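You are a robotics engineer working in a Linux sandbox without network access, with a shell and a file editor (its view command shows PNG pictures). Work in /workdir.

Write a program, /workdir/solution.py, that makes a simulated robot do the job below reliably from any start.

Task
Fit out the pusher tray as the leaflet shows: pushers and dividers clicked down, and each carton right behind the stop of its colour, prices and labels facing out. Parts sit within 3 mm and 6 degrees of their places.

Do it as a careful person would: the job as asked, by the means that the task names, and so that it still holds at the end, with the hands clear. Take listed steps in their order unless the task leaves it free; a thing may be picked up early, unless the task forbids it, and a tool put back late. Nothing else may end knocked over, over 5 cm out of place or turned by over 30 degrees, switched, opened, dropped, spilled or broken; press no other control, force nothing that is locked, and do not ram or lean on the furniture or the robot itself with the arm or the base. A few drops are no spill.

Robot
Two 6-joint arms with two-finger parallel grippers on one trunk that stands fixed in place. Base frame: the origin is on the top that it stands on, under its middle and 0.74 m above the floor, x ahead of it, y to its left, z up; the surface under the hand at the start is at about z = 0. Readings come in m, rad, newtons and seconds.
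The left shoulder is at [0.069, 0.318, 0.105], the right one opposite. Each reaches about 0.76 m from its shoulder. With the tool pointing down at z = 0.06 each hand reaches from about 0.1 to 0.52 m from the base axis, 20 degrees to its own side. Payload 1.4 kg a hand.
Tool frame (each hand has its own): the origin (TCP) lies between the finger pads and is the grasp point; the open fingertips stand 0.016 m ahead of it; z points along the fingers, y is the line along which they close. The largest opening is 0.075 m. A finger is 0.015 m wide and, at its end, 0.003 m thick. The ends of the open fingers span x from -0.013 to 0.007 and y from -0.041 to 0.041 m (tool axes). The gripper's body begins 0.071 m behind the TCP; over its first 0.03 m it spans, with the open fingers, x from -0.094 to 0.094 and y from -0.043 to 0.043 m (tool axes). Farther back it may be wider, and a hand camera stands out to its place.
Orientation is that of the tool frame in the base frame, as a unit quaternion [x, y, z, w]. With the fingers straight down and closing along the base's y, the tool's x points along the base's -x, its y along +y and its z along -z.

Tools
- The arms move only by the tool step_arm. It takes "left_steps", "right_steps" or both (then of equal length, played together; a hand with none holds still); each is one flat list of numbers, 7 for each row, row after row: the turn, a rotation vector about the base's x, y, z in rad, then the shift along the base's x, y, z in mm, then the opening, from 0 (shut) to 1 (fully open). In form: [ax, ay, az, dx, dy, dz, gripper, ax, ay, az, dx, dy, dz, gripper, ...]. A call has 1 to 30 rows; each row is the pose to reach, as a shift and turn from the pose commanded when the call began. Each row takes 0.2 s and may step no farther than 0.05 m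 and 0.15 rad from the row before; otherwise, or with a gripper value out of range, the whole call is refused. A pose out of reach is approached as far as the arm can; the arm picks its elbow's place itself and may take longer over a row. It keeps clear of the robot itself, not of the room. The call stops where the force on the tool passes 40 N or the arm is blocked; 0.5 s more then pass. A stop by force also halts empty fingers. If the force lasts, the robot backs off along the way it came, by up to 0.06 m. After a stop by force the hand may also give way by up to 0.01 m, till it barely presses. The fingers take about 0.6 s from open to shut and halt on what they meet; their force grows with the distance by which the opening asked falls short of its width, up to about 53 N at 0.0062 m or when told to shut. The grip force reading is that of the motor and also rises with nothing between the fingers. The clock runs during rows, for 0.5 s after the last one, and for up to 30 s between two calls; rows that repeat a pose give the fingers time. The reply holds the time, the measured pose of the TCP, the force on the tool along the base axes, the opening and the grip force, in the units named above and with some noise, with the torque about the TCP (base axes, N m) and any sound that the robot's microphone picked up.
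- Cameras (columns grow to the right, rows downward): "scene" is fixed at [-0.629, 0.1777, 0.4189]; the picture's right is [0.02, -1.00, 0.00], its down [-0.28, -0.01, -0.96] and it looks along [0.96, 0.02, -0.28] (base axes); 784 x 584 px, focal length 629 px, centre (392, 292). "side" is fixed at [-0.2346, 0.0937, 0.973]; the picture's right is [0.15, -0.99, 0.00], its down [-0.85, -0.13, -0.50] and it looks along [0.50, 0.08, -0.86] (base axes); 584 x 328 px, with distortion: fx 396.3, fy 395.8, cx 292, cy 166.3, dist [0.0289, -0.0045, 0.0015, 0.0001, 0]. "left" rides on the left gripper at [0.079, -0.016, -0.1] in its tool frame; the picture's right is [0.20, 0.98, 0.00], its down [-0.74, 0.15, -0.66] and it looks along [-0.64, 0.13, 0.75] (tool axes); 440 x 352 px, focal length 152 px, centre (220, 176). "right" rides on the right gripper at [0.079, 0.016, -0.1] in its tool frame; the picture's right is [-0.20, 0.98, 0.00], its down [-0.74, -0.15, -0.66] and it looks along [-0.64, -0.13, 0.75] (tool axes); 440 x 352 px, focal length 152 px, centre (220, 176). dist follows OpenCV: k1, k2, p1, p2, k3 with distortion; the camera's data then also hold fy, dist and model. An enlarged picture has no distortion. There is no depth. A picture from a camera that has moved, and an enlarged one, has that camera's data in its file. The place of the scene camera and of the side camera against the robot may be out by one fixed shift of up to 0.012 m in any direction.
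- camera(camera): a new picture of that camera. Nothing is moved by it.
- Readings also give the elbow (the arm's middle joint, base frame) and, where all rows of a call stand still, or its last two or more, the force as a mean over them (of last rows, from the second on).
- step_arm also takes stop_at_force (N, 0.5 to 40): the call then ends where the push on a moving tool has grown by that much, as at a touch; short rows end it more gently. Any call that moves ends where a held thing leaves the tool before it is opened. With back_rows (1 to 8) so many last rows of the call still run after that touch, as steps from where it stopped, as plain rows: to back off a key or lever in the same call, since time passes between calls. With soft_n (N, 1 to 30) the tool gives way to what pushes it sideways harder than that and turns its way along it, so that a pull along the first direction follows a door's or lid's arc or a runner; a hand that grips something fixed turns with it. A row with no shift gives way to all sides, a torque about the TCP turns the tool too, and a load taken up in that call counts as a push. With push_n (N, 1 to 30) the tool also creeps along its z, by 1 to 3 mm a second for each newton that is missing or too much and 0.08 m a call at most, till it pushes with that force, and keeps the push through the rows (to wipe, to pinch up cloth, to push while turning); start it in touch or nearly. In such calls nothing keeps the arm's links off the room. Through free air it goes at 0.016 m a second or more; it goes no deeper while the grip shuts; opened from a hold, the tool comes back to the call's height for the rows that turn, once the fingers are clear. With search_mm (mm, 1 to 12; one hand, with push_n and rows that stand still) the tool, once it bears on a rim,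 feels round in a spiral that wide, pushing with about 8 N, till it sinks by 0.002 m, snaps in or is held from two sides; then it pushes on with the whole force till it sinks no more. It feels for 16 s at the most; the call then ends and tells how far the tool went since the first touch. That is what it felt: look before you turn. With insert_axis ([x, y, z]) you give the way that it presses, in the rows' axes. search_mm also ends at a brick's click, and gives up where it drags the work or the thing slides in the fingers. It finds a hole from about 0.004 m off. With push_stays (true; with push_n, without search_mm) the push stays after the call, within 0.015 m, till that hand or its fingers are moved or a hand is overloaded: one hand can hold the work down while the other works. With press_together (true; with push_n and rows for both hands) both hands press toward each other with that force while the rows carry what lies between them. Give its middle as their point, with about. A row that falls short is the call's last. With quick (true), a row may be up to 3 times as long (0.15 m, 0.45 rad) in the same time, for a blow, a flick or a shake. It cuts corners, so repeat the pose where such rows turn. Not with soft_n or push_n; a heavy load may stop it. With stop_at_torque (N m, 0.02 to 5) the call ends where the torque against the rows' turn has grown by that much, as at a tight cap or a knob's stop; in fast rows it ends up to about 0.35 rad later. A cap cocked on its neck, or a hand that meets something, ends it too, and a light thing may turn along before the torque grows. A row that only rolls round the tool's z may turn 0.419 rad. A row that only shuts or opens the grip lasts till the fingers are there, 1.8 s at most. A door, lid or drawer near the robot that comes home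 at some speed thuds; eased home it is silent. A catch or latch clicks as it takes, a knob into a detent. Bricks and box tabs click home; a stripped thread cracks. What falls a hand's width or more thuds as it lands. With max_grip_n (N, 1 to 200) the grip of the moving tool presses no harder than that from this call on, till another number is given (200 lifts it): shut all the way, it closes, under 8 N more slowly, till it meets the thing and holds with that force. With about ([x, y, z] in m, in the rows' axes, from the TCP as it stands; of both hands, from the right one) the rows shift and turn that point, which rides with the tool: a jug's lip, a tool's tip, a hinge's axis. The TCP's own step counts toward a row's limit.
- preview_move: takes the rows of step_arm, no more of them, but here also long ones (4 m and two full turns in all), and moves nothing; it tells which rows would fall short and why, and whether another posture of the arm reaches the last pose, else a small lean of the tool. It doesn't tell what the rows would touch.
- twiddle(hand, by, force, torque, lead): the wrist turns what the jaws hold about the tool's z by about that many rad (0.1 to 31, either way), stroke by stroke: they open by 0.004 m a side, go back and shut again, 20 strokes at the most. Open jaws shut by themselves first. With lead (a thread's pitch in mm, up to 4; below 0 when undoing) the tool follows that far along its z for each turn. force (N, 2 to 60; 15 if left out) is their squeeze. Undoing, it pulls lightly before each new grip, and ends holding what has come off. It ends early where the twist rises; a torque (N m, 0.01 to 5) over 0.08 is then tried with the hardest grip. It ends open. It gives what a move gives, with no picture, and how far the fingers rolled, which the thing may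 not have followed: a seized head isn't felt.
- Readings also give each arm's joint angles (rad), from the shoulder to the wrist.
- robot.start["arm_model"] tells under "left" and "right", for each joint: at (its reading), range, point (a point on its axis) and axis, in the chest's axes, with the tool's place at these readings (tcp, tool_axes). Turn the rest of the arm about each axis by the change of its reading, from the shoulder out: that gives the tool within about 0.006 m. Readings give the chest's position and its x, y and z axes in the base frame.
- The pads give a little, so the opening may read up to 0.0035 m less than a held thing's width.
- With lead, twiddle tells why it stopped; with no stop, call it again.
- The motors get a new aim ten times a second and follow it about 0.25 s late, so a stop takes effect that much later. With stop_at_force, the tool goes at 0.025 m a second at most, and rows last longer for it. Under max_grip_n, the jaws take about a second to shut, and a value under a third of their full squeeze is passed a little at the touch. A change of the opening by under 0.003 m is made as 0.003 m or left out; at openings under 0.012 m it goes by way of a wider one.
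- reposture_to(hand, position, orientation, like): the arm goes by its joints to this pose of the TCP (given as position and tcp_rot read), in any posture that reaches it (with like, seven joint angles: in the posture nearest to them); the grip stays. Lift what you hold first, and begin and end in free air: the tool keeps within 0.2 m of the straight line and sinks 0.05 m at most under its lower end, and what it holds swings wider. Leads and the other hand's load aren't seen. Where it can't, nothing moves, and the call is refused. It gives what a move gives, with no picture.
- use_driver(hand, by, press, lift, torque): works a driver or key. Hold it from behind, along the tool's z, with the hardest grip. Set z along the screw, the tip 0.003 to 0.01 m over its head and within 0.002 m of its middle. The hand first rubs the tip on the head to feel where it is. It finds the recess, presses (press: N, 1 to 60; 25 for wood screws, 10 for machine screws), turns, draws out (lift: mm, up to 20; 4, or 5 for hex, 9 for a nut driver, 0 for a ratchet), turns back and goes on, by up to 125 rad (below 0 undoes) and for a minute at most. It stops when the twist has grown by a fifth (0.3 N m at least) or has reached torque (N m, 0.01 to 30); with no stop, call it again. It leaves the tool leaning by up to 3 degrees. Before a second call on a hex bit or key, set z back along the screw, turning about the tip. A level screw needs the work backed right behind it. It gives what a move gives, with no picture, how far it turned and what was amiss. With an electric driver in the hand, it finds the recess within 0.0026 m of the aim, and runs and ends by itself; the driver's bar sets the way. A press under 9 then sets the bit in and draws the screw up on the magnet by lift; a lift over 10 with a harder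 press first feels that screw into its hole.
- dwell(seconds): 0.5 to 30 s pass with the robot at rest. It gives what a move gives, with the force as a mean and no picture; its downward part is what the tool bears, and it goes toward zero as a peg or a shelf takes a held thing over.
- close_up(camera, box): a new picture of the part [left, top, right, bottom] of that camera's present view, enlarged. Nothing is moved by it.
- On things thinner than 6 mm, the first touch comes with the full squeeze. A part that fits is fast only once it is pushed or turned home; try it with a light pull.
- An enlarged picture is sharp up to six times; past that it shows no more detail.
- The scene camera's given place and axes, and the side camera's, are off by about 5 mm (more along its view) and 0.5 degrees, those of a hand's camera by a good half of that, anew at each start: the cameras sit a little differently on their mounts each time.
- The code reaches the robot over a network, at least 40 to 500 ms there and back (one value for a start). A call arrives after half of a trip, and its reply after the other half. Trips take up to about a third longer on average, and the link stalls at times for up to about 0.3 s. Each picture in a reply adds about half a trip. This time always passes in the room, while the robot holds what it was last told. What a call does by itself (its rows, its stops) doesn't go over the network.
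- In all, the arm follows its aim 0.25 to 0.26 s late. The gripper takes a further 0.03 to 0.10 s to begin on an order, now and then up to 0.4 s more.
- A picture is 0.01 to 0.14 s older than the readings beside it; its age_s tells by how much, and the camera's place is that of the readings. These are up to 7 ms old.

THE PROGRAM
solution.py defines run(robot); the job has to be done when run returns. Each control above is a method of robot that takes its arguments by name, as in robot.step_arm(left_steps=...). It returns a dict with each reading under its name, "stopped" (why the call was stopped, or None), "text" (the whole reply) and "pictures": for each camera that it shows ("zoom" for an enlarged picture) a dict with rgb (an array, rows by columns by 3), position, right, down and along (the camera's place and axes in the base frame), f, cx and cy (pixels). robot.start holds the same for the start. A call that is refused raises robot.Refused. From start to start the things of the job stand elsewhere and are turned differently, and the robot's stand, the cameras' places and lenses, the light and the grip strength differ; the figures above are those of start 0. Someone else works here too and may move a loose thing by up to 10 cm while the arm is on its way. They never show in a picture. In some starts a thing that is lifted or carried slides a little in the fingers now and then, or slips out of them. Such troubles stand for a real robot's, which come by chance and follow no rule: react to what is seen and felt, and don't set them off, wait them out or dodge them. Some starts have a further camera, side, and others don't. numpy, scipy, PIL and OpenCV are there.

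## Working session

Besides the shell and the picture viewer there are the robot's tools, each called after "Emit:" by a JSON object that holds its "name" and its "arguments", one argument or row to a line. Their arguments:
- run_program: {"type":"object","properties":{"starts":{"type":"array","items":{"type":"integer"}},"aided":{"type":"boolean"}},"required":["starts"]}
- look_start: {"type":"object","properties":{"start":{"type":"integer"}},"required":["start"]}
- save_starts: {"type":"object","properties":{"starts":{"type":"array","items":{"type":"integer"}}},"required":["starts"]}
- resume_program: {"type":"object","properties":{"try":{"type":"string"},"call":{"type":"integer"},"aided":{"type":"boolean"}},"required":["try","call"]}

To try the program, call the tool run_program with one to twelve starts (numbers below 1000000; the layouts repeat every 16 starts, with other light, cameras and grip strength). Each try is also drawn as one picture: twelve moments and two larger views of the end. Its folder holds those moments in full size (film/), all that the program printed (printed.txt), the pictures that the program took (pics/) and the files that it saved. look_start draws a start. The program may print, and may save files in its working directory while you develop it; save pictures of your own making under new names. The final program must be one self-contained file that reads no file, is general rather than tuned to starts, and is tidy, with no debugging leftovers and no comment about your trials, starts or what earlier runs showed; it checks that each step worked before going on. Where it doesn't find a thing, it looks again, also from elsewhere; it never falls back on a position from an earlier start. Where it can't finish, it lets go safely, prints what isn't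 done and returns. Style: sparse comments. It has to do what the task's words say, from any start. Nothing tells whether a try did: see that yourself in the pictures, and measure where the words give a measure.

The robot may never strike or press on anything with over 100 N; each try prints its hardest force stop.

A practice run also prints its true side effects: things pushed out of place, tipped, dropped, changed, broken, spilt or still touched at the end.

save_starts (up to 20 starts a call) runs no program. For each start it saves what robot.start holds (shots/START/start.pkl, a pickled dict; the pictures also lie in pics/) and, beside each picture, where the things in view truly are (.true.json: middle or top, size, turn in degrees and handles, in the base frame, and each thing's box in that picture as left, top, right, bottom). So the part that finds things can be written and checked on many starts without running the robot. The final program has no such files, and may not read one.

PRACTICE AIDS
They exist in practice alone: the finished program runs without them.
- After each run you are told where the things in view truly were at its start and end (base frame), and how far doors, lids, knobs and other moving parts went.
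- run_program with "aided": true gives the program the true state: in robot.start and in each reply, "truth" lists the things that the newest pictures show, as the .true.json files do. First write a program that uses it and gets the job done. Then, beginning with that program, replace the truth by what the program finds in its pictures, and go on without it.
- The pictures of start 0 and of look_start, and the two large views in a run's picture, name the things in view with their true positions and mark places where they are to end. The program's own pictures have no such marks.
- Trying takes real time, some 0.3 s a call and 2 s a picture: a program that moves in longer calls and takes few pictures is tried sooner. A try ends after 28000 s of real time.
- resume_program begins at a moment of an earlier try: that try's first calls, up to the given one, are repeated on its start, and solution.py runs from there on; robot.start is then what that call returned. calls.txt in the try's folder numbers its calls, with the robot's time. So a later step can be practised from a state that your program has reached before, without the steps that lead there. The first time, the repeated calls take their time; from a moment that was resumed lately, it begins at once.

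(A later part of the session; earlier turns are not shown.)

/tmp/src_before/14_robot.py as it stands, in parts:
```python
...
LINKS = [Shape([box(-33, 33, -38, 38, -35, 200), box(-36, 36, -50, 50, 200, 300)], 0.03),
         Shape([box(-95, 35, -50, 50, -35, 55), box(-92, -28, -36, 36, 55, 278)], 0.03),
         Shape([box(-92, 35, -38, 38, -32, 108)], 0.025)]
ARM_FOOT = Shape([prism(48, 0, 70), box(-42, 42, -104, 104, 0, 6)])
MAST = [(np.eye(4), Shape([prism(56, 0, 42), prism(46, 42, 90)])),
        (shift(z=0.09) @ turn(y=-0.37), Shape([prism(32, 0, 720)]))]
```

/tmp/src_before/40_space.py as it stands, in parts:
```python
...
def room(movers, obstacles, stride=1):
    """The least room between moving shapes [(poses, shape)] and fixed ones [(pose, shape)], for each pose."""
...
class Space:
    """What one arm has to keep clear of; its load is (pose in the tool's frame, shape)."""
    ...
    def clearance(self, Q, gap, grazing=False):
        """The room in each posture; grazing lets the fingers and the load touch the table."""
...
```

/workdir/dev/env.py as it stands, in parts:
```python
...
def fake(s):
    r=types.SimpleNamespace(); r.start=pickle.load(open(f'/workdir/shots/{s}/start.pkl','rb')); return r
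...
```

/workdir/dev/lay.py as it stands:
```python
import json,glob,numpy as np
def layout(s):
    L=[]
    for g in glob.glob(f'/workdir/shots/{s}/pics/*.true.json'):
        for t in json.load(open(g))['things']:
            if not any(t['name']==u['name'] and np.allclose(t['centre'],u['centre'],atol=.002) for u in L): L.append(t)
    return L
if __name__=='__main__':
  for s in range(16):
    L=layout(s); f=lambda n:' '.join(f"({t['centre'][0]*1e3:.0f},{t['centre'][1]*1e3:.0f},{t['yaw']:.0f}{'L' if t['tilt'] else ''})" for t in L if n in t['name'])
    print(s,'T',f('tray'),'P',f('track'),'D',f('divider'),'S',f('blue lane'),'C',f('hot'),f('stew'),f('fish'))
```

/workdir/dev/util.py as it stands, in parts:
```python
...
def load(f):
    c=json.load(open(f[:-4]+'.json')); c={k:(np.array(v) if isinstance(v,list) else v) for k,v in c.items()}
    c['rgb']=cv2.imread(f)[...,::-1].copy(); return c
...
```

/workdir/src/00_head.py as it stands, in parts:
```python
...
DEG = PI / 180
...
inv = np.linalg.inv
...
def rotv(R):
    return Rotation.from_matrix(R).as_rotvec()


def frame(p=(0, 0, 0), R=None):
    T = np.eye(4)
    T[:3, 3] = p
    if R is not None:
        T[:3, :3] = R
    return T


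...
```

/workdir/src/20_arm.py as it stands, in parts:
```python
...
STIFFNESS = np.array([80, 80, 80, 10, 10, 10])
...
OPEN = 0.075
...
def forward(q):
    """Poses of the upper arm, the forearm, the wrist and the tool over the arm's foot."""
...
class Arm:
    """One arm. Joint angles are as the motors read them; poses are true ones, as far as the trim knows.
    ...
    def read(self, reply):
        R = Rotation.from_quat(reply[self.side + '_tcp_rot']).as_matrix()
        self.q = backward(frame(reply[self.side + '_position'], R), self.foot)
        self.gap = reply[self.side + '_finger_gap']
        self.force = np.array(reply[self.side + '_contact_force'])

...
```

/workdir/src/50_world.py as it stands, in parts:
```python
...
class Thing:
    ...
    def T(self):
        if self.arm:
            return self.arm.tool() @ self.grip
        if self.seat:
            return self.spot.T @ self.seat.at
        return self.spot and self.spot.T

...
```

```bash
cd /workdir; cat src/60_job.py
```

```text
# ---------------------------------------------------------------- handling the parts

POKES = np.array([turn(z=yaw * DEG) @ turn(y=tilt * DEG) @ turn(z=roll * DEG) @ turn(x=PI) @ shift(0.002, 0, -0.016)
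                  for yaw in range(0, 360, 30) for tilt in (0, 15, 30, 45) for roll in (0, 90, 180, 270)])
PROBES = [(0, 0), (0, 0), (0.9, 0), (-0.9, 0), (0, 1.2), (0, -1.2), (0.9, -1.2), (-0.9, 1.2)]
LEEWAY = np.array([3.2 * MM, 2.5 * MM, 4.5 * MM, 4.5 * DEG, 4.5 * DEG, 4.5 * DEG])


class Hands(Survey):
    """The single steps: pick up, put down, hand over, fit in and press home."""

    def look_at(self, arm, thing):
        shot = self.shoot(arm)
        shot.enlarge_on(place(thing.T, thing.shape.corners))
        return shot

    def confirm(self, thing, shot):
        """Where the shot has a resting thing, for the hand that took it."""
        fit = best_fit(shot.views(self.scene(thing)), thing.shape, nearby(thing.T, 5 * MM),
                       lambda S: belief(S, 0.006, 0.002, 0.012, 0.06), 5)
        log('   confirm', thing.name, '%.2f' % fit.score, round(fit.seen), offset(thing.T, fit.T) * U)  #D
        keep('confirm', shot, fit)  #D
        if fit.score < 0.4:
            thing.leave(None)
            raise Trouble(f'the {thing.name} is not where it was')
        if self.review([shot], [t for t in self.loose(thing.T[None, :3, 3], 0.15) if t is not thing]):
            raise Trouble(f'something near the {thing.name} has moved')
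        return fit

    def check_grip(self, thing, shot):
        """Fits a held thing, which may have slid between the pads."""
        arm, grasp = thing.arm, thing.grasp
        if not arm.holds(grasp):
            raise Trouble(f'the {thing.name} has slipped out')
        H, views = arm.tool(shot.q), shot.views(self.scene(thing))

        def prior(T):
            A = adjoint(inv(H) @ T)
            return T, A.T @ np.diag(np.array([0.003, 0.0015, 0.003, 0.012, 0.04, 0.012]) ** -2) @ A

        fit = Fit(views, thing.shape, H @ thing.grip, prior(H @ thing.grip), (3.5, 2.5, 2, 1.5, 1, 0.7))
        if fit.score < max(0.55, thing.match - 0.12):
            starts = [H @ shift(x * MM, 0, z * MM) @ turn(y=a * DEG) @ thing.grip
                      for x in (-7, 0, 7) for z in (-6, 0, 6, 12) for a in (-14, -7, 0, 7, 14)]
            fit = max(fit, best_fit(views, thing.shape, starts, prior, 5), key=lambda f: f.score + 0.08 * (f is fit))
        log('   grip', '%.2f' % fit.score, round(fit.seen), offset(inv(thing.grip), inv(fit.T) @ H) * U, 'gap %.1f' % (arm.gap * 1e3))  #D
        keep('grip', shot, fit)  #D
        thing.match, thing.grip = fit.score, inv(H) @ fit.T
        thing.grasp = Grasp(inv(thing.grip), grasp.width, grasp.squeeze, 0.0)

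    def shut(self, arm, grasp, thing):
        arm.send([arm.aim] * 4, 0.0, grasp.squeeze)
        log('   shut gap %.1f' % (arm.gap * 1e3), arm.force)  #D
        if not arm.holds(grasp):
            arm.part(grasp.opening)
            raise Trouble(f'the {arm.side} hand did not get hold of the {thing.name}')

    def withdraw(self, arm, opening):
        """Lets go and rises clear."""
        arm.part(opening)
        arm.creep(shift(z=0.03) @ arm.tool(), stride=0.003)

    def pick(self, thing, arm, grasp, skew):
        thing.banned.append((arm, grasp))
        opening = widened(grasp.opening, skew)
        self.descend(arm, shift(z=0.07) @ levelled(thing.T @ grasp.G, opening, skew)[0], opening)
        shot = self.look_at(arm, thing)
        fit = self.confirm(thing, shot)
        self.sightings.append(Sighting(shot, thing.spot, fit))
        X = fit.T @ grasp.G
        T = levelled(X, opening, skew)[0]
        arm.settle(shift(z=0.03) @ T, 3 * MM, 2)
        arm.creep_to(T)
        self.shut(arm, grasp, thing)
        thing.home = thing.T
        raised = (arm.tool() - X)[2, 3] * (not skew)
        thing.take(arm, grasp, inv(shift(z=raised) @ X) @ fit.T)
        thing.banned, thing.match = [], 0.0
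        arm.creep(shift(z=0.022) @ arm.tool(), stride=0.002)
        self.ascend(arm)
        self.check_grip(thing, self.shoot(arm))

    def put(self, thing, X):
        arm = thing.arm
        self.descend(arm, shift(z=0.05) @ X @ inv(thing.grip))
        self.check_grip(thing, self.shoot(arm))
        T = X @ inv(thing.grip)
        arm.settle(shift(z=0.02) @ T, 4 * MM, 1)
        arm.creep_to(shift(z=0.004) @ T)
        arm.creep(shift(z=-0.004) @ T, 0.5 * (arm.aim - arm.q))
        opening = thing.grasp.opening
        thing.leave(Spot(thing.kind.settled(thing.T)))
        self.withdraw(arm, opening)
        self.ascend(arm)

    def hand_over(self, thing, X, taker, grasp):
        giver = thing.arm
        self.park(taker)
        thing.banned.append((taker, grasp))
        self.travel(giver, giver.joints(X @ inv(thing.grip)))
        giver.settle(X @ inv(thing.grip), 4 * MM, 1)
        self.check_grip(thing, self.shoot(giver))
        self.travel(taker, taker.joints(thing.T @ grasp.G @ shift(z=-0.07)), grasp.opening)
        shot = self.look_at(taker, thing)
        fit = best_fit(shot.views(self.scene(thing)), thing.shape, nearby(thing.T, 6 * MM, (-6 * MM, 0, 6 * MM)),
                       lambda S: belief(S, 0.006, 0.006, 0.025, 0.025), 5)
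        log('   offered', '%.2f' % fit.score, round(fit.seen), offset(thing.T, fit.T) * U)  #D
        keep('offered', shot, fit)  #D
        T = (fit.T if fit.score > 0.35 else thing.T) @ grasp.G
        taker.settle(T @ shift(z=-0.035), 2.5 * MM)
        try:
            taker.creep_to(T, 2 * MM)
            self.shut(taker, grasp, thing)
        except Trouble:
            taker.creep(T @ shift(z=-0.07), stride=0.004)
            raise
        opening = thing.grasp.opening
        thing.take(taker, grasp, inv(grasp.G))
        thing.banned, thing.match = [], 0.0
        giver.part(opening)
        giver.creep(giver.tool() @ shift(z=-0.07), stride=0.004)
        self.check_grip(thing, self.shoot(taker))
        self.travel(giver, self.rest_posture(giver))

    def sight(self, arm, seat):
        """A shot of a seat, and the tray as fitted to it."""
        shot, long = self.shoot(arm), seat.kind.shape.radius > 0.08
        for P in place(inv(shot.C) @ self.tray.T @ seat.at, [(0, -0.085, 0.01), (0, 0.085, 0.01)] if long else [(0, 0, 0.025)]):
            if shot.wide.shows(P, 10) and shot.wide.pixel(P)[1] < 0.68 * shot.wide.size[1]:
                shot.enlarge(shot.wide.pixel(P), shot.wide.size / (3 if long else 2.5))
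        if arm.load:
            self.check_grip(arm.load, shot)
        return shot, self.tray_fit(shot)

    def fit_in(self, thing, seat, X):
        arm, flip = thing.arm, inv(self.tray.T @ seat.at) @ X

        def over(E):
            return arm.tool(seat.posture(arm, S, E, flip @ inv(thing.grip)))

        def line_up(E, within):
            nonlocal S
            arm.settle(over(E), 2.5 * MM, 2)
            S = self.sight(arm, seat)[1].T @ seat.at
            if arm.miss(over(E)) > within:
                arm.settle(over(E), within)

        S = self.tray.T @ seat.at
        self.descend(arm, over(shift(z=0.025) @ seat.entry[0]))
        S = self.sight(arm, seat)[1].T @ seat.at
        if len(seat.entry) > 1:
            line_up(seat.entry[0], 2 * MM)
        arm.heard = set()
        for E in seat.entry[1:]:
            arm.creep_to(over(E))
        for attempt, (x, y) in enumerate(PROBES):
            if attempt:
                arm.creep(over(seat.entry[-1]))
            probe = shift(x * MM, y * MM)
            line_up(probe @ seat.entry[-1], 1.2 * MM)
            if self.lower(thing, seat, over(probe)):
                break
        else:
            arm.creep(over(seat.entry[0]))
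            raise Trouble(f'the {thing.name} does not go in')
        opening = thing.grasp.parting
        thing.leave(self.tray.spot, seat)
        thing.presses_due = 0 if seat.button is None else 2
        try:
            if seat.push and not arm.snapped:
                arm.bear(arm.tool()[:3, 3], seat.push)
        finally:
            self.listen(arm, thing)
            self.withdraw(arm, opening)
        if seat.button is None:
            arm.move(self.ladder(arm, arm.tool(arm.aim), arm.gap)[:3])
            self.check_seat(thing, [self.sight(arm, seat)])
        self.ascend(arm)

    def lower(self, thing, seat, T):
        """Lowers the held part into its seat. False if it lands on a rim."""
        arm = thing.arm
        if not seat.push:
            T = self.tray.T @ shift(y=-1.5 * MM) @ inv(self.tray.T) @ T
            arm.creep_to(shift(z=0.002) @ T, 1.5 * MM)
        for depth in (0.001, 0.005):
            arm.creep(shift(z=-depth) @ T)
            height = (arm.tool() - T)[2, 3]
            log('   lower', depth, (arm.tool() - T)[:3, 3] * 1e3, offset(T, arm.tool())[3:] / DEG, arm.force, arm.heard)  #D
            if height < (4.5 * MM if seat.push else 1 * MM) or height > 6.5 * MM:
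                break
        return height < 4.5 * MM

    def listen(self, arm, thing):
        """A snap tells that the part is home; a pop, that some part has come loose."""
        if 'pop' in arm.heard:
            for part in self.fixed():
                part.presses_due = 1
        if arm.snapped:
            thing.presses_due = 0
        arm.heard = set()

    def misfit(self, thing, shot, tray):
        """None if the part sits right in the shot; else its fit."""
        S = tray.T @ thing.seat.at
        starts = [S @ shift(0, y, z) for y, z in ((0, 0), (0.005, 0), (0.01, 0), (-0.004, 0), (0, 0.005), (0, 0.01))]
        views = shot.views(self.scene(thing))
        seated = Fit(views, thing.shape, S, belief(S, 0.002, 0.001, 0.01, 0.02), (2.5, 2, 1.5, 1, 0.7))
        fit = best_fit(views, thing.shape, starts, lambda T: belief(T, 0.003, 0.002, 0.04, 0.04), 4)
        fit = fit if fit.score > seated.score + 0.1 else seated
        off = offset(S @ frame(thing.shape.middle), fit.T @ frame(thing.shape.middle))
        log('   seated?', thing.name, '%.2f' % seated.score, '%.2f' % fit.score, round(fit.seen), off * U)  #D
        keep('seated', shot, fit)  #D
        fit.T = self.tray.T @ inv(tray.T) @ fit.T
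        return fit if fit.seen > 25 and (fit.score < 0.3 or (np.abs(off) > LEEWAY).any()) else None

    def check_seat(self, thing, sights):
        """A part counts as loose again if two shots agree that it doesn't sit right."""
        fits = [self.misfit(thing, *sight) for sight in sights]
        if all(fits) and len(fits) < 2:
            shots = self.inspect(place(thing.T, thing.shape.corners), 1)
            fits += [self.misfit(thing, shot, self.tray_fit(shot)) for shot in shots]
        if all(fits):
            fit = max(fits, key=lambda fit: fit.score)
            thing.leave(Spot(fit.T) if fit.score > 0.45 else None)
            raise Trouble(f'the {thing.name} does not sit right')

    def press(self, thing):
        """Presses a part home with shut fingertips, which lie across it."""
        seat, options = thing.seat, []
        pokes = POKES[np.abs(POKES[:, 0, 0]) > 0.98] if thing.kind is DIVIDER_KIND else POKES
        for arm in self.arms:
            Q = np.array([arm.joints(shift(z=z) @ thing.T @ seat.button @ pokes) for z in (0, 0.014, 0.04)])
            cost = strain(arm, Q) + 0.4 * np.abs(Q[0] - arm.q).sum(1)
            for i in np.argsort(cost)[:40]:
                if self.space(arm, parked=True).clearance(Q[1:, i], 0.0).min() > 0.007:
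                    options.append((cost[i], arm, pokes[i]))
        thing.presses_due -= 1
        cost, arm, poke = min(options, key=lambda option: option[0], default=(np.inf, None, None))
        if cost == np.inf:
            raise Trouble(f'no fingertip gets to the {thing.name}')
        self.descend(arm, shift(z=0.045) @ thing.T @ seat.button @ poke, 0.0)
        shot, tray = self.sight(arm, seat)
        self.check_seat(thing, [(shot, tray)])
        button = tray.T @ seat.at @ seat.button
        if apart(arm.tool(), button @ poke)[0] > 0.06:
            self.descend(arm, shift(z=0.045) @ button @ poke, 0.0)
        arm.heard = set()
        arm.settle(shift(z=0.014) @ button @ poke, 2.5 * MM, 2)
        arm.creep(shift(z=-0.002) @ button @ poke)
        try:
            arm.bear(button[:3, 3], 36)
        finally:
            if not arm.snapped and not thing.presses_due:
                print(f'No click was heard from a {thing.name}.')
            self.listen(arm, thing)
        arm.creep(shift(z=0.03) @ button @ poke, stride=0.004)
        self.ascend(arm)


# ---------------------------------------------------------------- the job

class Job(Hands):
    def free(self, seats):
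        return [seat for seat in seats if not any(t.seat is seat for t in self.things)]

    def hindrance(self, thing, seat, seats):
        """How hard the seats of other kinds are to get at with this one filled."""
        spot, total = thing.spot, 0.0
        thing.spot, thing.seat = self.tray.spot, seat
        for other in seats:
            if other.kind is not thing.kind:
                later = next(t for t in self.things if t.kind is other.kind)
                total += min(Planner(self, later, [other]).ends[1].min(), 30)
        thing.spot, thing.seat = spot, None
        return total

    def cheapest(self, seats, most=np.inf):
        """The cost of the best plan for one of the seats, its thing and the seats open to that."""
        best = most, None, None
        for thing in self.things:
            goals = [seat for seat in seats if seat.kind is thing.kind]
            if goals and thing.spot and not thing.seat:
                extra = self.hindrance(thing, goals[0], seats) / 2
                plan = Planner(self, thing, goals).search(best[0] - extra)
                if plan:
                    best = plan[0] + extra, thing, goals
        return best

    def choose(self, seats):
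        """The next thing to move and where to: into the tray, or out of the way of what is to go there."""
        cost, *choice = self.cheapest(seats)
        wanted = [t for t in self.loose() if any(seat.kind is t.kind for seat in seats)]
        P = np.array([t.T[:3, 3] for t in wanted] + [(self.tray.T @ seat.at)[:3, 3] for seat in seats])
        for blocker in self.loose(P, 0.16) if cost > 8 else ():
            if blocker.kind in CARTON_KINDS.values() or blocker.kind is DIVIDER_KIND:
                spot, blocker.spot = blocker.spot, None
                relieved = self.cheapest(seats, min(cost, 30) - 3.5)
                blocker.spot = spot
                if relieved[1]:
                    spots = self.free_spots(blocker, 400)
                    away = cdist(spots[:, :3, 3], np.vstack([P, self.tray.T[:3, 3]])).min(1) > 0.22
                    spots = spots[away][np.argsort(np.linalg.norm((spots[away] - spot.T)[:, :3, 3], axis=1))[:24]]
                    plan = len(spots) and Planner(self, blocker, list(spots)).search(cost - relieved[0])
                    if plan:
                        cost, choice = relieved[0] + max(plan[0], 3.5), (blocker, list(spots))
        if not choice[0]:
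            for thing in wanted:
                thing.banned = []
            raise Trouble('no way was found to fit the next part')
        return choice

    def carry(self, thing, goals):
        for _ in range(8):
            plan = Planner(self, thing, goals).search()
            if not plan:
                raise Trouble(f'no way was found for the {thing.name}')
            _, ((arm, grasp, X, how), *rest), skew = plan
            log('STEP', thing.name, 'held' if thing.arm else thing.T[:3, 3] * 1e3, '%.1f' % plan[0], show(plan[1]), round(skew / DEG))  #D
            if not thing.arm:
                self.pick(thing, arm, grasp, skew)
            elif isinstance(how, Seat):
                return self.fit_in(thing, how, X)
            elif rest and how == 'air':
                self.hand_over(thing, X, *rest[0][:2])
            else:
                self.put(thing, X)
                if not rest:
                    return
            checkpoint(self)  #D

    def recover(self):
        for arm in self.arms:
            if arm.load:
                arm.send([arm.aim] * 3, 0.0)
                if not arm.holds(arm.load.grasp):
                    arm.load.leave(None)
            elif arm.gap > arm.opening + 1.5 * MM:
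                arm.part(min(OPEN, arm.gap + 0.011))
            self.ascend(arm)

    def set_aside(self, thing):
        self.carry(thing, [thing.home] + list(self.free_spots(thing, 30) if thing.kind not in STOP_KINDS.values() else []))

    def advance(self):
        """Does the next thing that is to be done. False when there is none."""
        held = [t for t in self.things if t.arm]
        unclicked = [t for t in self.things if t.seat and t.presses_due]
        seats = next(filter(None, map(self.free, STAGES)), [])
        if held:
            goals = [seat for seat in seats if seat.kind is held[0].kind]
            if goals and not unclicked and Planner(self, held[0], goals).search():
                self.carry(held[0], goals)
            else:
                self.set_aside(held[0])
        elif unclicked:
            self.press(unclicked[0])
        elif seats:
            self.seek()
            self.carry(*self.choose(seats))
            adjust(self.arms, self.sightings)
        else:
            shots = self.inspect(place(self.tray.T, CARTONS['blue'].corners + (0, -0.073, 0)), 2)
            sights = [(shot, self.tray_fit(shot)) for shot in shots]
            for thing in self.things:
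                if sights and thing.seat and thing.seat.button is None:
                    self.check_seat(thing, sights)
            return False
        return True

    def let_go(self, arm):
        """Puts down what the arm still holds; failing that, lowers it where it is until it bears on something."""
        with suppress(Trouble):
            self.set_aside(arm.load)
        with suppress(Trouble):
            while arm.load and self.space(arm).height(arm.q[None])[0] > 2 * MM:
                arm.creep_to(shift(z=-0.01) @ arm.tool())
        if arm.load:
            arm.load.leave(None)
            self.withdraw(arm, min(OPEN, arm.gap + 0.02))

    def work(self):
        setbacks, shaken = 0, False
        while setbacks < 25:
            checkpoint(self)  #D
            try:
                if shaken:
                    self.recover()
                shaken = False
                if self.table is None:
                    self.survey()
                elif not self.advance():
                    break
            except (Trouble, self.robot.Refused) as trouble:
                print(f'Trying again: {trouble}.')
                log('TROUBLE', trouble); halt(self)  #D
                setbacks, shaken = setbacks + 1, True

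    def finish(self):
        for arm in self.arms:
            with suppress(Trouble, self.robot.Refused):
                if arm.load:
                    self.let_go(arm)
                self.park(arm)
        left = [seat.kind.name for seats in STAGES for seat in self.free(seats)]
        print('Not in the tray: ' + ', '.join(left) + '.' if left else 'All parts are in the tray.')


def run(robot):
    job = Job(robot)
    try:
        job.work()
    finally:
        job.finish()
```

```bash
cd /workdir; cat dev/e4.py; cat dev/env.py; python3 - <<'E'
import pickle,re,numpy as np
P=pickle.load(open('runs/024_start33/p.pkl','rb'))
print(len(P))
from collections import Counter
print(Counter(re.sub(r'[-\d.]+','#',t)[:90] for q,t in P))
E
```

```text
def run(robot):
    a = Arm(robot, 'left'); rng = np.random.default_rng(0); out = []
    def prev(q):
        A, T = forward(np.array([a.aim, q]))[3]
        return robot.preview_move(left_steps=np.r_[rotv(T[:3, :3] @ A[:3, :3].T), (T - A)[:3, 3] / MM, 1].tolist())['text']
    a.move([np.array([a.q[0], -0.3, 1.7, 1.3, PI / 2, 0]), np.array([-0.3, -0.3, 1.9, 1.2, PI / 2, 0])])
    for q in ([-0.121,-0.252,2.41,0.878,1.556,-0.01],[-0.121,-0.242,2.425,0.886,1.556,-0.01],[-0.121,-0.22,2.45,0.9,1.556,-0.01],[-0.466,-0.308,2.567,0.827,1.43,-0.319],[-0.466,-0.296,2.585,0.86,1.435,-0.319],[-0.466,-0.27,2.62,0.9,1.435,-0.319]):
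        log(q, prev(np.array(q))[:500])
    Q = rng.uniform((-0.9, -0.9, 1.9, 0.2, 1.1, -2), (0.4, 0.3, 2.95, 1.5, 2.0, 2), (20000, 6))
    body = a.body(Q, OPEN); z = body[2][0][:, 2, 3]; sp = Space(a, [], None, -1); 
    Q = Q[(z > -0.02) & (z < 0.13) & (body[2][0][:, 2, 2] < -0.7)]; c = sp.clearance(Q, OPEN); Q = Q[(c > -0.012) & (c < 0.03)][:170]
    for q in Q:
        out.append((q, prev(q))); pickle.dump(out, open('p.pkl', 'wb'))
import glob,os,sys,types
exec(''.join(open(f).read() for f in sorted(glob.glob('/workdir/src/*.py'))))
exec(open('/workdir/dev/util.py').read()); exec(open('/workdir/dev/lay.py').read().split("if __name__")[0])
U=np.array([1e3]*3+[1/DEG]*3)
def log(*a): print(*a)
def log_reply(*a): pass
def fake(s):
    r=types.SimpleNamespace(); r.start=pickle.load(open(f'/workdir/shots/{s}/start.pkl','rb')); return r
def wire(im,pic,C,scene,k=1,col=(255,0,255)):
    for T,sh in scene:
        M=inv(C)@T
        for e in sh.edges:
            X=place(M,e[:6].reshape(2,3))
            if (X[:,2]>.02).all():
                a,b=np.round((pic.pixel(X)*k-.5)*8).astype(int); cv2.line(im,tuple(a),tuple(b),col,1,cv2.LINE_AA,3)
    return im
def tpose(t):
    T=flat(*t['centre'][:2],t['yaw']*DEG,t['foot_top_z'][0])
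    return T@shift(y=.004) if 'tray' in t['name'] else T
RUNS={int(d.split('start')[1]):d for d in sorted(glob.glob('/workdir/runs/01[56]_start*'))}
def shape_of(n):
    for k,s in(('tray',TRAY),('track',PUSHER),('divider',DIVIDER),('red lane',STOPS['red']),('green lane',STOPS['green']),('blue lane',STOPS['blue']),('hot',CARTONS['red']),('stew',CARTONS['green']),('fish',CARTONS['blue'])):
        if k in n: return s
def world(s,trim=True):
    D=pickle.load(open(RUNS[s]+'/data.pkl','rb')); r=fake(s%16); w=World(r); side={a.side:a for a in w.arms}
    for a,t in zip(w.arms,D['trim']):
        a.trim=t*trim; a.mount=None
    for d in D['shots']:
        (k,q,g),(k2,q2,g2)=d['postures']; a,b=side[k],side[k2]
        a.mount=inv(frame(a.foot)@forward(q)[3])@camera_pose(d['raw'][0])
    for d in D['shots']:
        (k,q,g),(k2,q2,g2)=d['postures']; a,b=side[k],side[k2]; a.q,a.gap,b.q,b.gap=q,g,q2,g2
        sh=Shot(a,b,d['raw'][0]); sh.pictures+=[Picture(z,sh.wide.table) for z in d['raw'][1:]]; w.shots.append(sh)
    L=layout(s%16); w.trayT=D['tray']; w.fix=D['tray']@inv(tpose(next(t for t in L if 'tray' in t['name'])))
    w.truth=[(t['name'],w.fix@tpose(t),shape_of(t['name']),t['tilt']) for t in L if shape_of(t['name'])]
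    w.truth.append(('holder',next(T for n,T,_,_ in w.truth if 'blue lane' in n)@shift(z=-.012),HOLDER,0))
    return w
170
Counter({'every row is in reach': 152, "left hand would fall short: row # (row #: the arm would meet the robot's body; short by # ": 18})
```

```bash
cd /workdir; cat > dev/t40.py <<'E'
exec(open('/workdir/dev/env.py').read())
np.set_printoptions(linewidth=200,suppress=True,precision=3)
P=pickle.load(open('runs/024_start33/p.pkl','rb'))
Q=np.array([q for q,t in P]+[[-0.121,-0.252,2.41,0.878,1.556,-0.01],[-0.121,-0.242,2.425,0.886,1.556,-0.01],[-0.466,-0.308,2.567,0.827,1.43,-0.319],[-0.466,-0.296,2.585,0.86,1.435,-0.319]])
bad=np.array(['short' in t for q,t in P]+[0,1,0,1],bool)
a=Arm(fake(1),'left')
body=a.body(Q,OPEN); T=body[2][0]
sp=Space(a,[],None,-1); c=sp.clearance(Q,OPEN)
m=room(body[:4],MAST); ml=room(body[4:],MAST)
ft=room(body[:4],[(frame(a.foot),ARM_FOOT)])
for i in np.argsort(~bad,kind='stable')[:50]:
    print(int(bad[i]),Q[i],T[i,:3,3],'clr %.0f mast %.0f %.0f foot %.0f'%(c[i]*1e3,m[i]*1e3,ml[i]*1e3,ft[i]*1e3), re.findall(r'short by ([\d.]+)',P[i][1]) if i<170 else '')
E
python3 dev/t40.py
```

```text
1 [ 0.246 -0.287  2.262  1.493  1.384 -1.269] [0.163 0.315 0.089] clr 3 mast 30 30 foot 17 ['0.011']
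1 [-0.804 -0.816  2.812  1.024  1.547 -1.346] [ 0.098  0.205 -0.001] clr -11 mast 30 30 foot -11 ['0.082']
1 [ 0.362 -0.814  2.72   0.818  1.217 -0.536] [0.179 0.384 0.03 ] clr -9 mast 30 30 foot 7 ['0.042']
1 [-0.44  -0.886  2.876  0.511  1.344 -0.497] [0.227 0.24  0.011] clr 11 mast 30 30 foot 12 ['0.023']
1 [-0.373  0.143  2.36   1.348  1.618 -0.302] [0.112 0.257 0.051] clr -6 mast 30 30 foot -6 ['0.015']
1 [0.28  0.003 2.42  1.297 1.103 0.664] [0.113 0.418 0.067] clr 7 mast 30 30 foot 28 ['0.019']
1 [-0.457  0.09   2.377  1.433  1.381  1.026] [0.152 0.331 0.063] clr -5 mast 30 30 foot 7 ['0.008']
1 [ 0.119 -0.891  2.548  0.973  1.195  0.369] [0.187 0.392 0.096] clr -8 mast 30 30 foot 30 ['0.064']
1 [ 0.085 -0.257  2.606  1.121  1.285  1.706] [0.156 0.397 0.02 ] clr -9 mast 30 30 foot -4 ['0.029']
1 [ 0.361 -0.581  2.594  1.188  1.232  1.481] [0.125 0.428 0.06 ] clr -10 mast 30 30 foot 9 ['0.038']
1 [-0.59  -0.755  2.72   0.497  1.257  0.284] [0.26  0.242 0.055] clr -4 mast 30 30 foot 8 ['0.03']
1 [-0.777 -0.079  2.416  1.268  1.261 -1.28 ] [0.136 0.24  0.028] clr 8 mast 30 30 foot 14 ['0.004']
1 [-0.859 -0.445  2.81   0.375  1.105 -0.072] [ 0.224  0.22  -0.013] clr -12 mast 30 30 foot -12 ['0.086']
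1 [-0.857  0.228  2.381  1.115  1.639 -1.343] [ 0.096  0.176 -0.011] clr -3 mast 30 30 foot -3 ['0.039']
1 [-0.353 -0.704  2.851  0.387  1.647  0.071] [0.233 0.226 0.001] clr -11 mast 30 30 foot -11 ['0.078']
1 [-0.882  0.08   2.55   0.989  1.852 -1.159] [ 0.055  0.172 -0.005] clr -3 mast 30 30 foot -3 ['0.086']
1 [ 0.209 -0.086  2.464  1.277  1.321  0.697] [0.113 0.381 0.051] clr -8 mast 30 30 foot 7 ['0.054']
1 [ 0.097 -0.464  2.727  0.998  1.958 -1.427] [0.167 0.207 0.022] clr 1 mast 30 30 foot 2 ['0.011']
1 [-0.121 -0.242  2.425  0.886  1.556 -0.01 ] [0.224 0.282 0.027] clr 5 mast 30 30 foot 30 
1 [-0.466 -0.296  2.585  0.86   1.435 -0.319] [0.174 0.252 0.001] clr -10 mast 30 30 foot 13 
0 [-0.127 -0.495  2.311  1.357  1.304  0.493] [0.168 0.351 0.109] clr 8 mast 30 30 foot 30 []
0 [-0.463 -0.72   2.373  1.235  1.308 -1.792] [0.209 0.228 0.108] clr 25 mast 30 30 foot 30 []
0 [ 0.334 -0.348  2.696  0.847  1.576  1.143] [ 0.157  0.375 -0.015] clr 13 mast 30 30 foot 15 []
0 [0.306 0.262 1.915 1.323 1.983 1.829] [0.306 0.349 0.038] clr 25 mast 30 30 foot 30 []
0 [0.142 0.208 2.179 0.901 1.498 1.724] [ 0.308  0.391 -0.009] clr 25 mast 30 30 foot 30 []
0 [-0.847 -0.022  2.545  0.237  1.747 -1.936] [ 0.21   0.025 -0.004] clr 25 mast 30 30 foot 30 []
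0 [ 0.153 -0.227  2.203  0.737  1.836  0.506] [0.335 0.319 0.087] clr 25 mast 30 30 foot 30 []
0 [ 0.347 -0.457  2.48   0.972  1.863 -1.418] [0.256 0.275 0.07 ] clr 25 mast 30 30 foot 30 []
0 [-0.372  0.192  1.945  1.27   1.474  1.319] [0.302 0.268 0.059] clr 25 mast 30 30 foot 30 []
0 [ 0.372 -0.192  2.236  0.444  1.705 -1.22 ] [0.404 0.366 0.112] clr 25 mast 30 30 foot 30 []
0 [-0.024 -0.518  2.646  0.798  1.557  1.159] [0.224 0.339 0.018] clr 25 mast 30 30 foot 30 []
0 [-0.779 -0.205  2.107  1.251  1.54   1.955] [0.257 0.17  0.102] clr 25 mast 30 30 foot 30 []
0 [-0.048  0.196  1.969  1.285  1.444 -0.698] [0.262 0.283 0.056] clr 25 mast 30 30 foot 30 []
0 [ 0.392  0.037  2.41   0.749  1.89  -1.653] [0.303 0.299 0.001] clr 25 mast 30 30 foot 30 []
0 [-0.429 -0.399  2.468  0.346  1.466 -1.999] [0.357 0.14  0.114] clr 25 mast 30 30 foot 30 []
0 [0.068 0.122 2.046 1.115 1.839 1.927] [0.329 0.314 0.034] clr 25 mast 30 30 foot 30 []
0 [-0.349 -0.196  2.029  1.414  1.716  1.295] [0.238 0.254 0.117] clr 25 mast 30 30 foot 30 []
0 [ 0.079 -0.373  2.518  0.366  1.754 -0.88 ] [0.34  0.258 0.065] clr 25 mast 30 30 foot 30 []
0 [ 0.032 -0.125  2.542  0.296  1.322  0.298] [ 0.311  0.361 -0.005] clr 25 mast 30 30 foot 30 []
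0 [ 0.168 -0.198  2.4    0.533  1.165 -1.928] [0.362 0.379 0.051] clr 25 mast 30 30 foot 30 []
0 [0.208 0.087 2.311 0.807 1.842 0.723] [ 0.264  0.326 -0.011] clr 25 mast 30 30 foot 30 []
0 [-0.213 -0.628  2.716  0.421  1.619  0.144] [0.269 0.253 0.03 ] clr 12 mast 30 30 foot 13 []
0 [-0.027  0.013  2.015  1.012  1.473  0.457] [0.315 0.329 0.075] clr 25 mast 30 30 foot 30 []
0 [-0.242  0.079  2.128  0.298  1.596 -1.233] [0.441 0.159 0.07 ] clr 25 mast 30 30 foot 30 []
0 [-0.431 -0.208  2.454  0.662  1.674  0.703] [0.262 0.219 0.014] clr 25 mast 30 30 foot 30 []
0 [-0.174 -0.435  2.555  0.969  1.406 -0.787] [0.188 0.274 0.023] clr 15 mast 30 30 foot 30 []
0 [-0.191 -0.165  2.541  0.698  1.609  1.943] [ 0.284  0.292 -0.01 ] clr 25 mast 30 30 foot 30 []
0 [-0.344  0.112  1.985  1.338  1.948 -0.953] [0.221 0.142 0.098] clr 25 mast 30 30 foot 30 []
0 [-0.884 -0.32   2.092  1.463  1.908  1.843] [0.161 0.153 0.121] clr 25 mast 30 30 foot 30 []
0 [-0.328  0.028  2.426  0.438  1.366  0.298] [ 0.308  0.265 -0.02 ] clr 25 mast 30 30 foot 30 []
```

```bash
cd /workdir; cat >> dev/t40.py <<'E'
print()
back=inv(body[4][0])
up=[room([(back@T_,s)],[(np.eye(4),LINKS[0])]) for T_,s in body[:4]]
fo=[room([(T_,s)],[(frame(a.foot),ARM_FOOT)]) for T_,s in body[:4]]
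for i in np.argsort(c)[:60]:
    print(int(bad[i]),'clr %.0f'%(c[i]*1e3),'upper',np.round([u[i]*1e3 for u in up]),'foot',np.round([u[i]*1e3 for u in fo]),Q[i], re.findall(r'short by ([\d.]+)',P[i][1]) if i<170 else '')
E
python3 dev/t40.py | tail -61
```

```text
1 clr -12 upper [30. 30. 30. 13.] foot [ 30.  30.  30. -12.] [-0.859 -0.445  2.81   0.375  1.105 -0.072] ['0.086']
1 clr -11 upper [ 30.  -2. -10.  10.] foot [ 19. -11.   5.  30.] [-0.804 -0.816  2.812  1.024  1.547 -1.346] ['0.082']
1 clr -11 upper [30. 30. 30. 11.] foot [ 30.  30.  30. -11.] [-0.353 -0.704  2.851  0.387  1.647  0.071] ['0.078']
1 clr -10 upper [ 30.  30.  29. -10.] foot [30. 30. 30. 13.] [-0.466 -0.296  2.585  0.86   1.435 -0.319] 
1 clr -10 upper [-10.  30.   7.  30.] foot [ 9. 30. 27. 30.] [ 0.361 -0.581  2.594  1.188  1.232  1.481] ['0.038']
1 clr -9 upper [30. 16.  4. -9.] foot [30. 30. 30.  7.] [ 0.362 -0.814  2.72   0.818  1.217 -0.536] ['0.042']
1 clr -9 upper [-9. 30.  6. 30.] foot [-4. 30. 15. 30.] [ 0.085 -0.257  2.606  1.121  1.285  1.706] ['0.029']
1 clr -8 upper [22. 30. 22. -8.] foot [30. 30. 30. 30.] [ 0.119 -0.891  2.548  0.973  1.195  0.369] ['0.064']
1 clr -8 upper [-8. 30.  8. 15.] foot [ 7. 25. 30. 30.] [ 0.209 -0.086  2.464  1.277  1.321  0.697] ['0.054']
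0 clr -7 upper [30. 30. 30. -7.] foot [30. 30. 30. 12.] [-0.466 -0.308  2.567  0.827  1.43  -0.319] 
0 clr -6 upper [30. 30. 30. -6.] foot [30. 30. 30. 30.] [-0.724 -0.764  2.448  0.939  1.567  0.452] []
1 clr -6 upper [21.  2. 27.  1.] foot [20. -6. 30. 30.] [-0.373  0.143  2.36   1.348  1.618 -0.302] ['0.015']
0 clr -5 upper [30. 30. 30. -5.] foot [30. 30. 30. 30.] [-0.677 -0.307  2.276  1.282  1.522  0.219] []
1 clr -5 upper [-5. 30. 19. 30.] foot [ 7. 30. 30. 30.] [-0.457  0.09   2.377  1.433  1.381  1.026] ['0.008']
1 clr -4 upper [30. 30. 30. -4.] foot [30. 30. 30.  8.] [-0.59  -0.755  2.72   0.497  1.257  0.284] ['0.03']
1 clr -3 upper [30. 15. 30. 30.] foot [30. -3. 23. 30.] [-0.882  0.08   2.55   0.989  1.852 -1.159] ['0.086']
1 clr -3 upper [30. 30. 30. 30.] foot [30. -3. 30. 30.] [-0.857  0.228  2.381  1.115  1.639 -1.343] ['0.039']
0 clr -2 upper [16. 30. 30. 30.] foot [-2. 30. 30. 30.] [0.252 0.159 2.477 1.118 1.506 1.206] []
0 clr -1 upper [22. 30. 28. -1.] foot [30. 30. 30. 22.] [-0.515 -0.783  2.622  0.799  1.68   0.666] []
1 clr 1 upper [30.  1.  2. 30.] foot [30.  2. 20. 30.] [ 0.097 -0.464  2.727  0.998  1.958 -1.427] ['0.011']
1 clr 3 upper [30.  3. 30. 30.] foot [30. 17. 30. 30.] [ 0.246 -0.287  2.262  1.493  1.384 -1.269] ['0.011']
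0 clr 3 upper [30. 30. 24. 25.] foot [30.  3. 10. 30.] [-0.794 -0.514  2.926  0.278  1.926 -0.882] []
0 clr 5 upper [10. 30. 30.  5.] foot [20. 30. 30. 30.] [ 0.018 -0.066  2.36   1.285  1.391  0.493] []
1 clr 5 upper [30. 30. 30.  5.] foot [30. 30. 30. 30.] [-0.121 -0.242  2.425  0.886  1.556 -0.01 ] 
0 clr 5 upper [30.  5. 28. 30.] foot [30. 30. 30. 30.] [-0.701 -0.629  2.376  1.307  1.685 -0.903] []
0 clr 7 upper [30. 30. 30.  7.] foot [30. 30. 30. 30.] [-0.294 -0.217  2.49   0.906  1.61  -0.33 ] []
1 clr 7 upper [ 7. 30. 21. 24.] foot [28. 30. 30. 30.] [0.28  0.003 2.42  1.297 1.103 0.664] ['0.019']
1 clr 8 upper [30.  8. 27. 30.] foot [30. 14. 30. 30.] [-0.777 -0.079  2.416  1.268  1.261 -1.28 ] ['0.004']
0 clr 8 upper [ 8. 30. 30.  9.] foot [30. 30. 30. 30.] [-0.127 -0.495  2.311  1.357  1.304  0.493] []
0 clr 8 upper [30. 30. 18.  8.] foot [30. 30. 30. 30.] [ 0.28  -0.89   2.93   0.394  1.308  0.927] []
0 clr 9 upper [30. 30. 30.  9.] foot [30. 30. 30. 28.] [-0.5   -0.451  2.63   0.612  1.577  0.605] []
0 clr 10 upper [30. 30. 30. 10.] foot [30. 30. 30. 30.] [-0.121 -0.252  2.41   0.878  1.556 -0.01 ] 
0 clr 11 upper [30. 30. 30. 11.] foot [30. 30. 30. 30.] [-0.696 -0.425  2.423  0.846  1.838 -0.017] []
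1 clr 11 upper [30. 30. 21. 11.] foot [30. 30. 30. 12.] [-0.44  -0.886  2.876  0.511  1.344 -0.497] ['0.023']
0 clr 12 upper [30. 30. 30. 12.] foot [30. 30. 30. 13.] [-0.213 -0.628  2.716  0.421  1.619  0.144] []
0 clr 13 upper [30. 30. 30. 13.] foot [30. 30. 30. 30.] [-0.668 -0.499  2.742  0.362  1.436  0.595] []
0 clr 13 upper [21. 30. 13. 17.] foot [15. 30. 30. 30.] [ 0.334 -0.348  2.696  0.847  1.576  1.143] []
0 clr 14 upper [14. 30. 30. 21.] foot [30. 30. 30. 30.] [-0.895 -0.28   2.292  1.348  1.401  0.651] []
0 clr 14 upper [30. 30. 30. 14.] foot [30. 30. 30. 30.] [-0.793 -0.087  2.19   1.293  1.914  0.101] []
0 clr 15 upper [30. 15. 18. 22.] foot [30. 30. 30. 30.] [-0.174 -0.435  2.555  0.969  1.406 -0.787] []
0 clr 15 upper [30. 30. 30. 15.] foot [30. 30. 30. 30.] [-0.676  0.112  2.372  0.928  1.791 -0.098] []
0 clr 15 upper [30. 30. 30. 15.] foot [30. 30. 30. 30.] [-0.84  -0.362  2.266  1.131  1.462 -0.048] []
0 clr 16 upper [30. 30. 16. 23.] foot [30. 30. 30. 30.] [-0.458 -0.884  2.878  0.617  1.859  1.848] []
0 clr 16 upper [30. 16. 30. 30.] foot [30. 26. 30. 30.] [ 0.395 -0.033  2.257  1.395  1.741 -0.668] []
0 clr 16 upper [30. 30. 30. 16.] foot [30. 30. 30. 30.] [-0.713 -0.001  2.602  0.758  1.223  0.655] []
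0 clr 17 upper [17. 30. 30. 30.] foot [30. 30. 30. 30.] [ 0.046 -0.587  2.417  1.217  1.729  1.31 ] []
0 clr 17 upper [17. 30. 30. 30.] foot [30. 30. 30. 30.] [-0.61  -0.374  2.482  1.165  1.28   1.471] []
0 clr 17 upper [30. 30. 30. 17.] foot [30. 30. 30. 30.] [-0.665 -0.595  2.781  0.488  1.846  0.973] []
0 clr 18 upper [30. 18. 30. 30.] foot [30. 30. 30. 30.] [ 0.218  0.018  2.244  1.414  1.874 -0.448] []
0 clr 19 upper [30. 19. 30. 30.] foot [30. 30. 30. 30.] [ 0.072 -0.303  2.279  1.356  1.885 -0.47 ] []
0 clr 19 upper [30. 30. 30. 19.] foot [30. 30. 30. 30.] [ 0.282 -0.545  2.35   0.938  1.419 -0.174] []
0 clr 20 upper [30. 30. 30. 20.] foot [30. 30. 30. 30.] [-0.724 -0.037  2.221  1.193  1.716  0.573] []
0 clr 21 upper [30. 21. 30. 30.] foot [30. 30. 30. 30.] [-0.12  -0.723  2.284  1.317  1.521 -0.653] []
0 clr 23 upper [30. 23. 30. 30.] foot [30. 30. 30. 30.] [-0.028 -0.622  2.644  0.81   1.127 -1.821] []
0 clr 24 upper [30. 30. 30. 30.] foot [30. 24. 30. 30.] [-0.791 -0.173  2.605  0.617  1.924 -1.382] []
0 clr 24 upper [30. 30. 25. 30.] foot [30. 24. 30. 30.] [-0.208 -0.339  2.683  0.79   1.67  -1.972] []
0 clr 25 upper [30. 30. 30. 25.] foot [30. 30. 30. 30.] [ 0.211 -0.741  2.443  0.714  1.811 -0.14 ] []
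0 clr 25 upper [30. 30. 30. 30.] foot [30. 30. 30. 30.] [-0.328  0.028  2.426  0.438  1.366  0.298] []
0 clr 25 upper [30. 30. 30. 30.] foot [30. 30. 30. 30.] [-0.344  0.112  1.985  1.338  1.948 -0.953] []
0 clr 25 upper [30. 30. 30. 30.] foot [30. 30. 30. 30.] [-0.884 -0.32   2.092  1.463  1.908  1.843] []
```

```bash
cd /workdir; grep -n -i "reach" runs/023_start33/calls.txt | head -5 | cut -c1-600; cat > dev/t41.py <<'E'
exec(open('/workdir/dev/env.py').read())
np.set_printoptions(linewidth=200,suppress=True,precision=2)
D=np.vstack([np.loadtxt(f'runs/023_start{s}/rec.txt') for s in (32,34,36)])
aim,q,F,M=D[:,2:8],D[:,8:14],D[:,14:17],D[:,17:20]
def jac(q):
    T=forward(q)[3]; Tn=forward(q+1e-5*np.eye(6))[3]
    return np.c_[(Tn-T)[:,:3,3],[rotv(A[:3,:3]@T[:3,:3].T) for A in Tn]]/1e-5
tau=np.array([jac(a)@np.r_[f,m] for a,f,m in zip(q,F,M)])
tauF=np.array([jac(a)[:,:3]@f for a,f,m in zip(q,F,M)])
big=np.linalg.norm(F,axis=1)>12
for name,t in (('full',tau),('F',tauF)):
  for sel in (big,~big):
    print(name,sel.sum(),[(round(float(np.polyfit((q-aim)[sel,j],t[sel,j],1)[0]),1), round(float(np.std((q-aim)[sel,j]-t[sel,j]/STIFFNESS[j])/DEG),2)) for j in range(6)])
E
python3 dev/t41.py
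```

```text
full 83 [(8.8, 0.2), (68.9, 0.38), (75.3, 0.34), (10.1, 1.3), (9.9, 0.62), (10.4, 0.28)]
full 1583 [(14.1, 0.29), (23.3, 0.86), (38.0, 0.67), (2.5, 3.23), (4.6, 0.81), (3.8, 0.53)]
F 83 [(6.8, 0.2), (70.1, 0.36), (76.3, 0.39), (10.1, 1.62), (7.2, 1.23), (9.9, 0.28)]
F 1583 [(14.2, 0.29), (23.2, 0.86), (38.2, 0.67), (1.4, 3.31), (3.0, 0.9), (1.7, 0.57)]
```

```bash
cd /workdir; grep -l search_mm dev/* runs/*/calls.txt 2>/dev/null | head; ls runs | tr '\n' ' '; ls dev | tr '\n' ' '; ls *.md *.txt 2>/dev/null; grep -n "STEP\|TROUBLE\|lower" runs/023_start32/log.txt | sed -n '60,140p' | cut -c1-170
```

```text
dev/e2.py
002_start1 003_start13 003_start7 004_start15 005_start7 006_start0 007_start0 008_start13 009_start13 010_start13 011_start13 012_start13 013_start13 014_start10 014_start3 015_start3 016_start16 016_start17 016_start23 016_start25 016_start26 016_start28 016_start30 016_start31 017_start15 018_start32 019_start32 019_start33 019_start34 020_start33 021_start32 021_start34 021_start35 021_start38 022_start35 022_start38 022_start42 023_start32 023_start33 023_start34 023_start36 024_start33 C7.pkl b.sh base0.py build.sh c0.py cal7.pkl cal7b.pkl dbg.py dims.py e1.py e2.py e3.py e4.py env.py found16.pkl found17.pkl found23.pkl found25.pkl found26.pkl found28.pkl found3.pkl found30.pkl found31.pkl kin0.py lay.py leaflets.pkl m.py names.py plot.py pshapes.py r0.py rect.py s13above.pkl s13cal.pkl s13d.pkl s13d1.pkl s13p1.pkl s13s.pkl s13s1.pkl sub.py t1.py t10.py t11.py t12.py t13.py t14.py t15.py t2.py t20.py t21.py t22.py t23.py t24.py t25.py t26.py t27.py t3.py t30.py t31.py t32.py t33.py t34.py t35.py t36.py t37.py t38.py t39.py t4.py t40.py t41.py t42.py t5.py t6.py t7.py t8.py t9.py tile.py tt.py util.py vis0.py x0.py x1.py 452:2374 c729 STEP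 red stop [371.9 401.9  12. ] 1.4 l[13,0,42 w4 t0] 0
462:2400 c741 STEP red stop held 0.8 l[13,0,43 w4 t0] 0
469:2441 c751    lower 0.001 [-0.9 -0.4 -0.1] [ 0.3 -0.   0.1] [-0.9  0.5  0.9] set()
475:2463 c761 STEP blue carton [ 65.4 114.4   0. ] 0.0 l[-0,0,85 w30 t0] 0
484:2489 c770 STEP blue carton held 0.0 l[-1,0,85 w30 t0] 0
501:2557 c790    lower 0.001 [ 1.1  0.5 -1. ] [ 0.2 -0.2 -0. ] [ 0.   0.1 -0.5] set()
505:2567 c796 STEP green carton [187.5 226.3   0. ] 0.1 l[-0,0,85 w30 t0] 0
515:2594 c807 STEP green carton held 0.0 l[1,0,85 w30 t0] 0
533:2676 c829    lower 0.001 [ 0.2  0.4 -1.6] [-0.   0.1  0. ] [ 1.2 -0.8 -2. ] set()
537:2684 c835 STEP red carton [166.3  52.9   0. ] 0.1 l[-0,0,85 w30 t0] 0
546:2708 c846 STEP red carton held 0.1 l[1,0,82 w30 t1] 0
553:2736 c855 TROUBLE something is in the way of the left hand
555:2742 c857 STEP red carton held 0.3 l[1,1,83 w30 t2] 0
563:2782 c868 TROUBLE something is in the way of the left hand
565:2794 c870 STEP red carton held 3.2 l[-2,-0,80 w30 t17]table l[-0,0,85 w30 t0] 0
570:2836 c881 STEP red carton [274.3   2.5   0. ] 0.1 l[-0,0,85 w30 t0] 0
572:2839 c884 TROUBLE the red carton is not where it was
```

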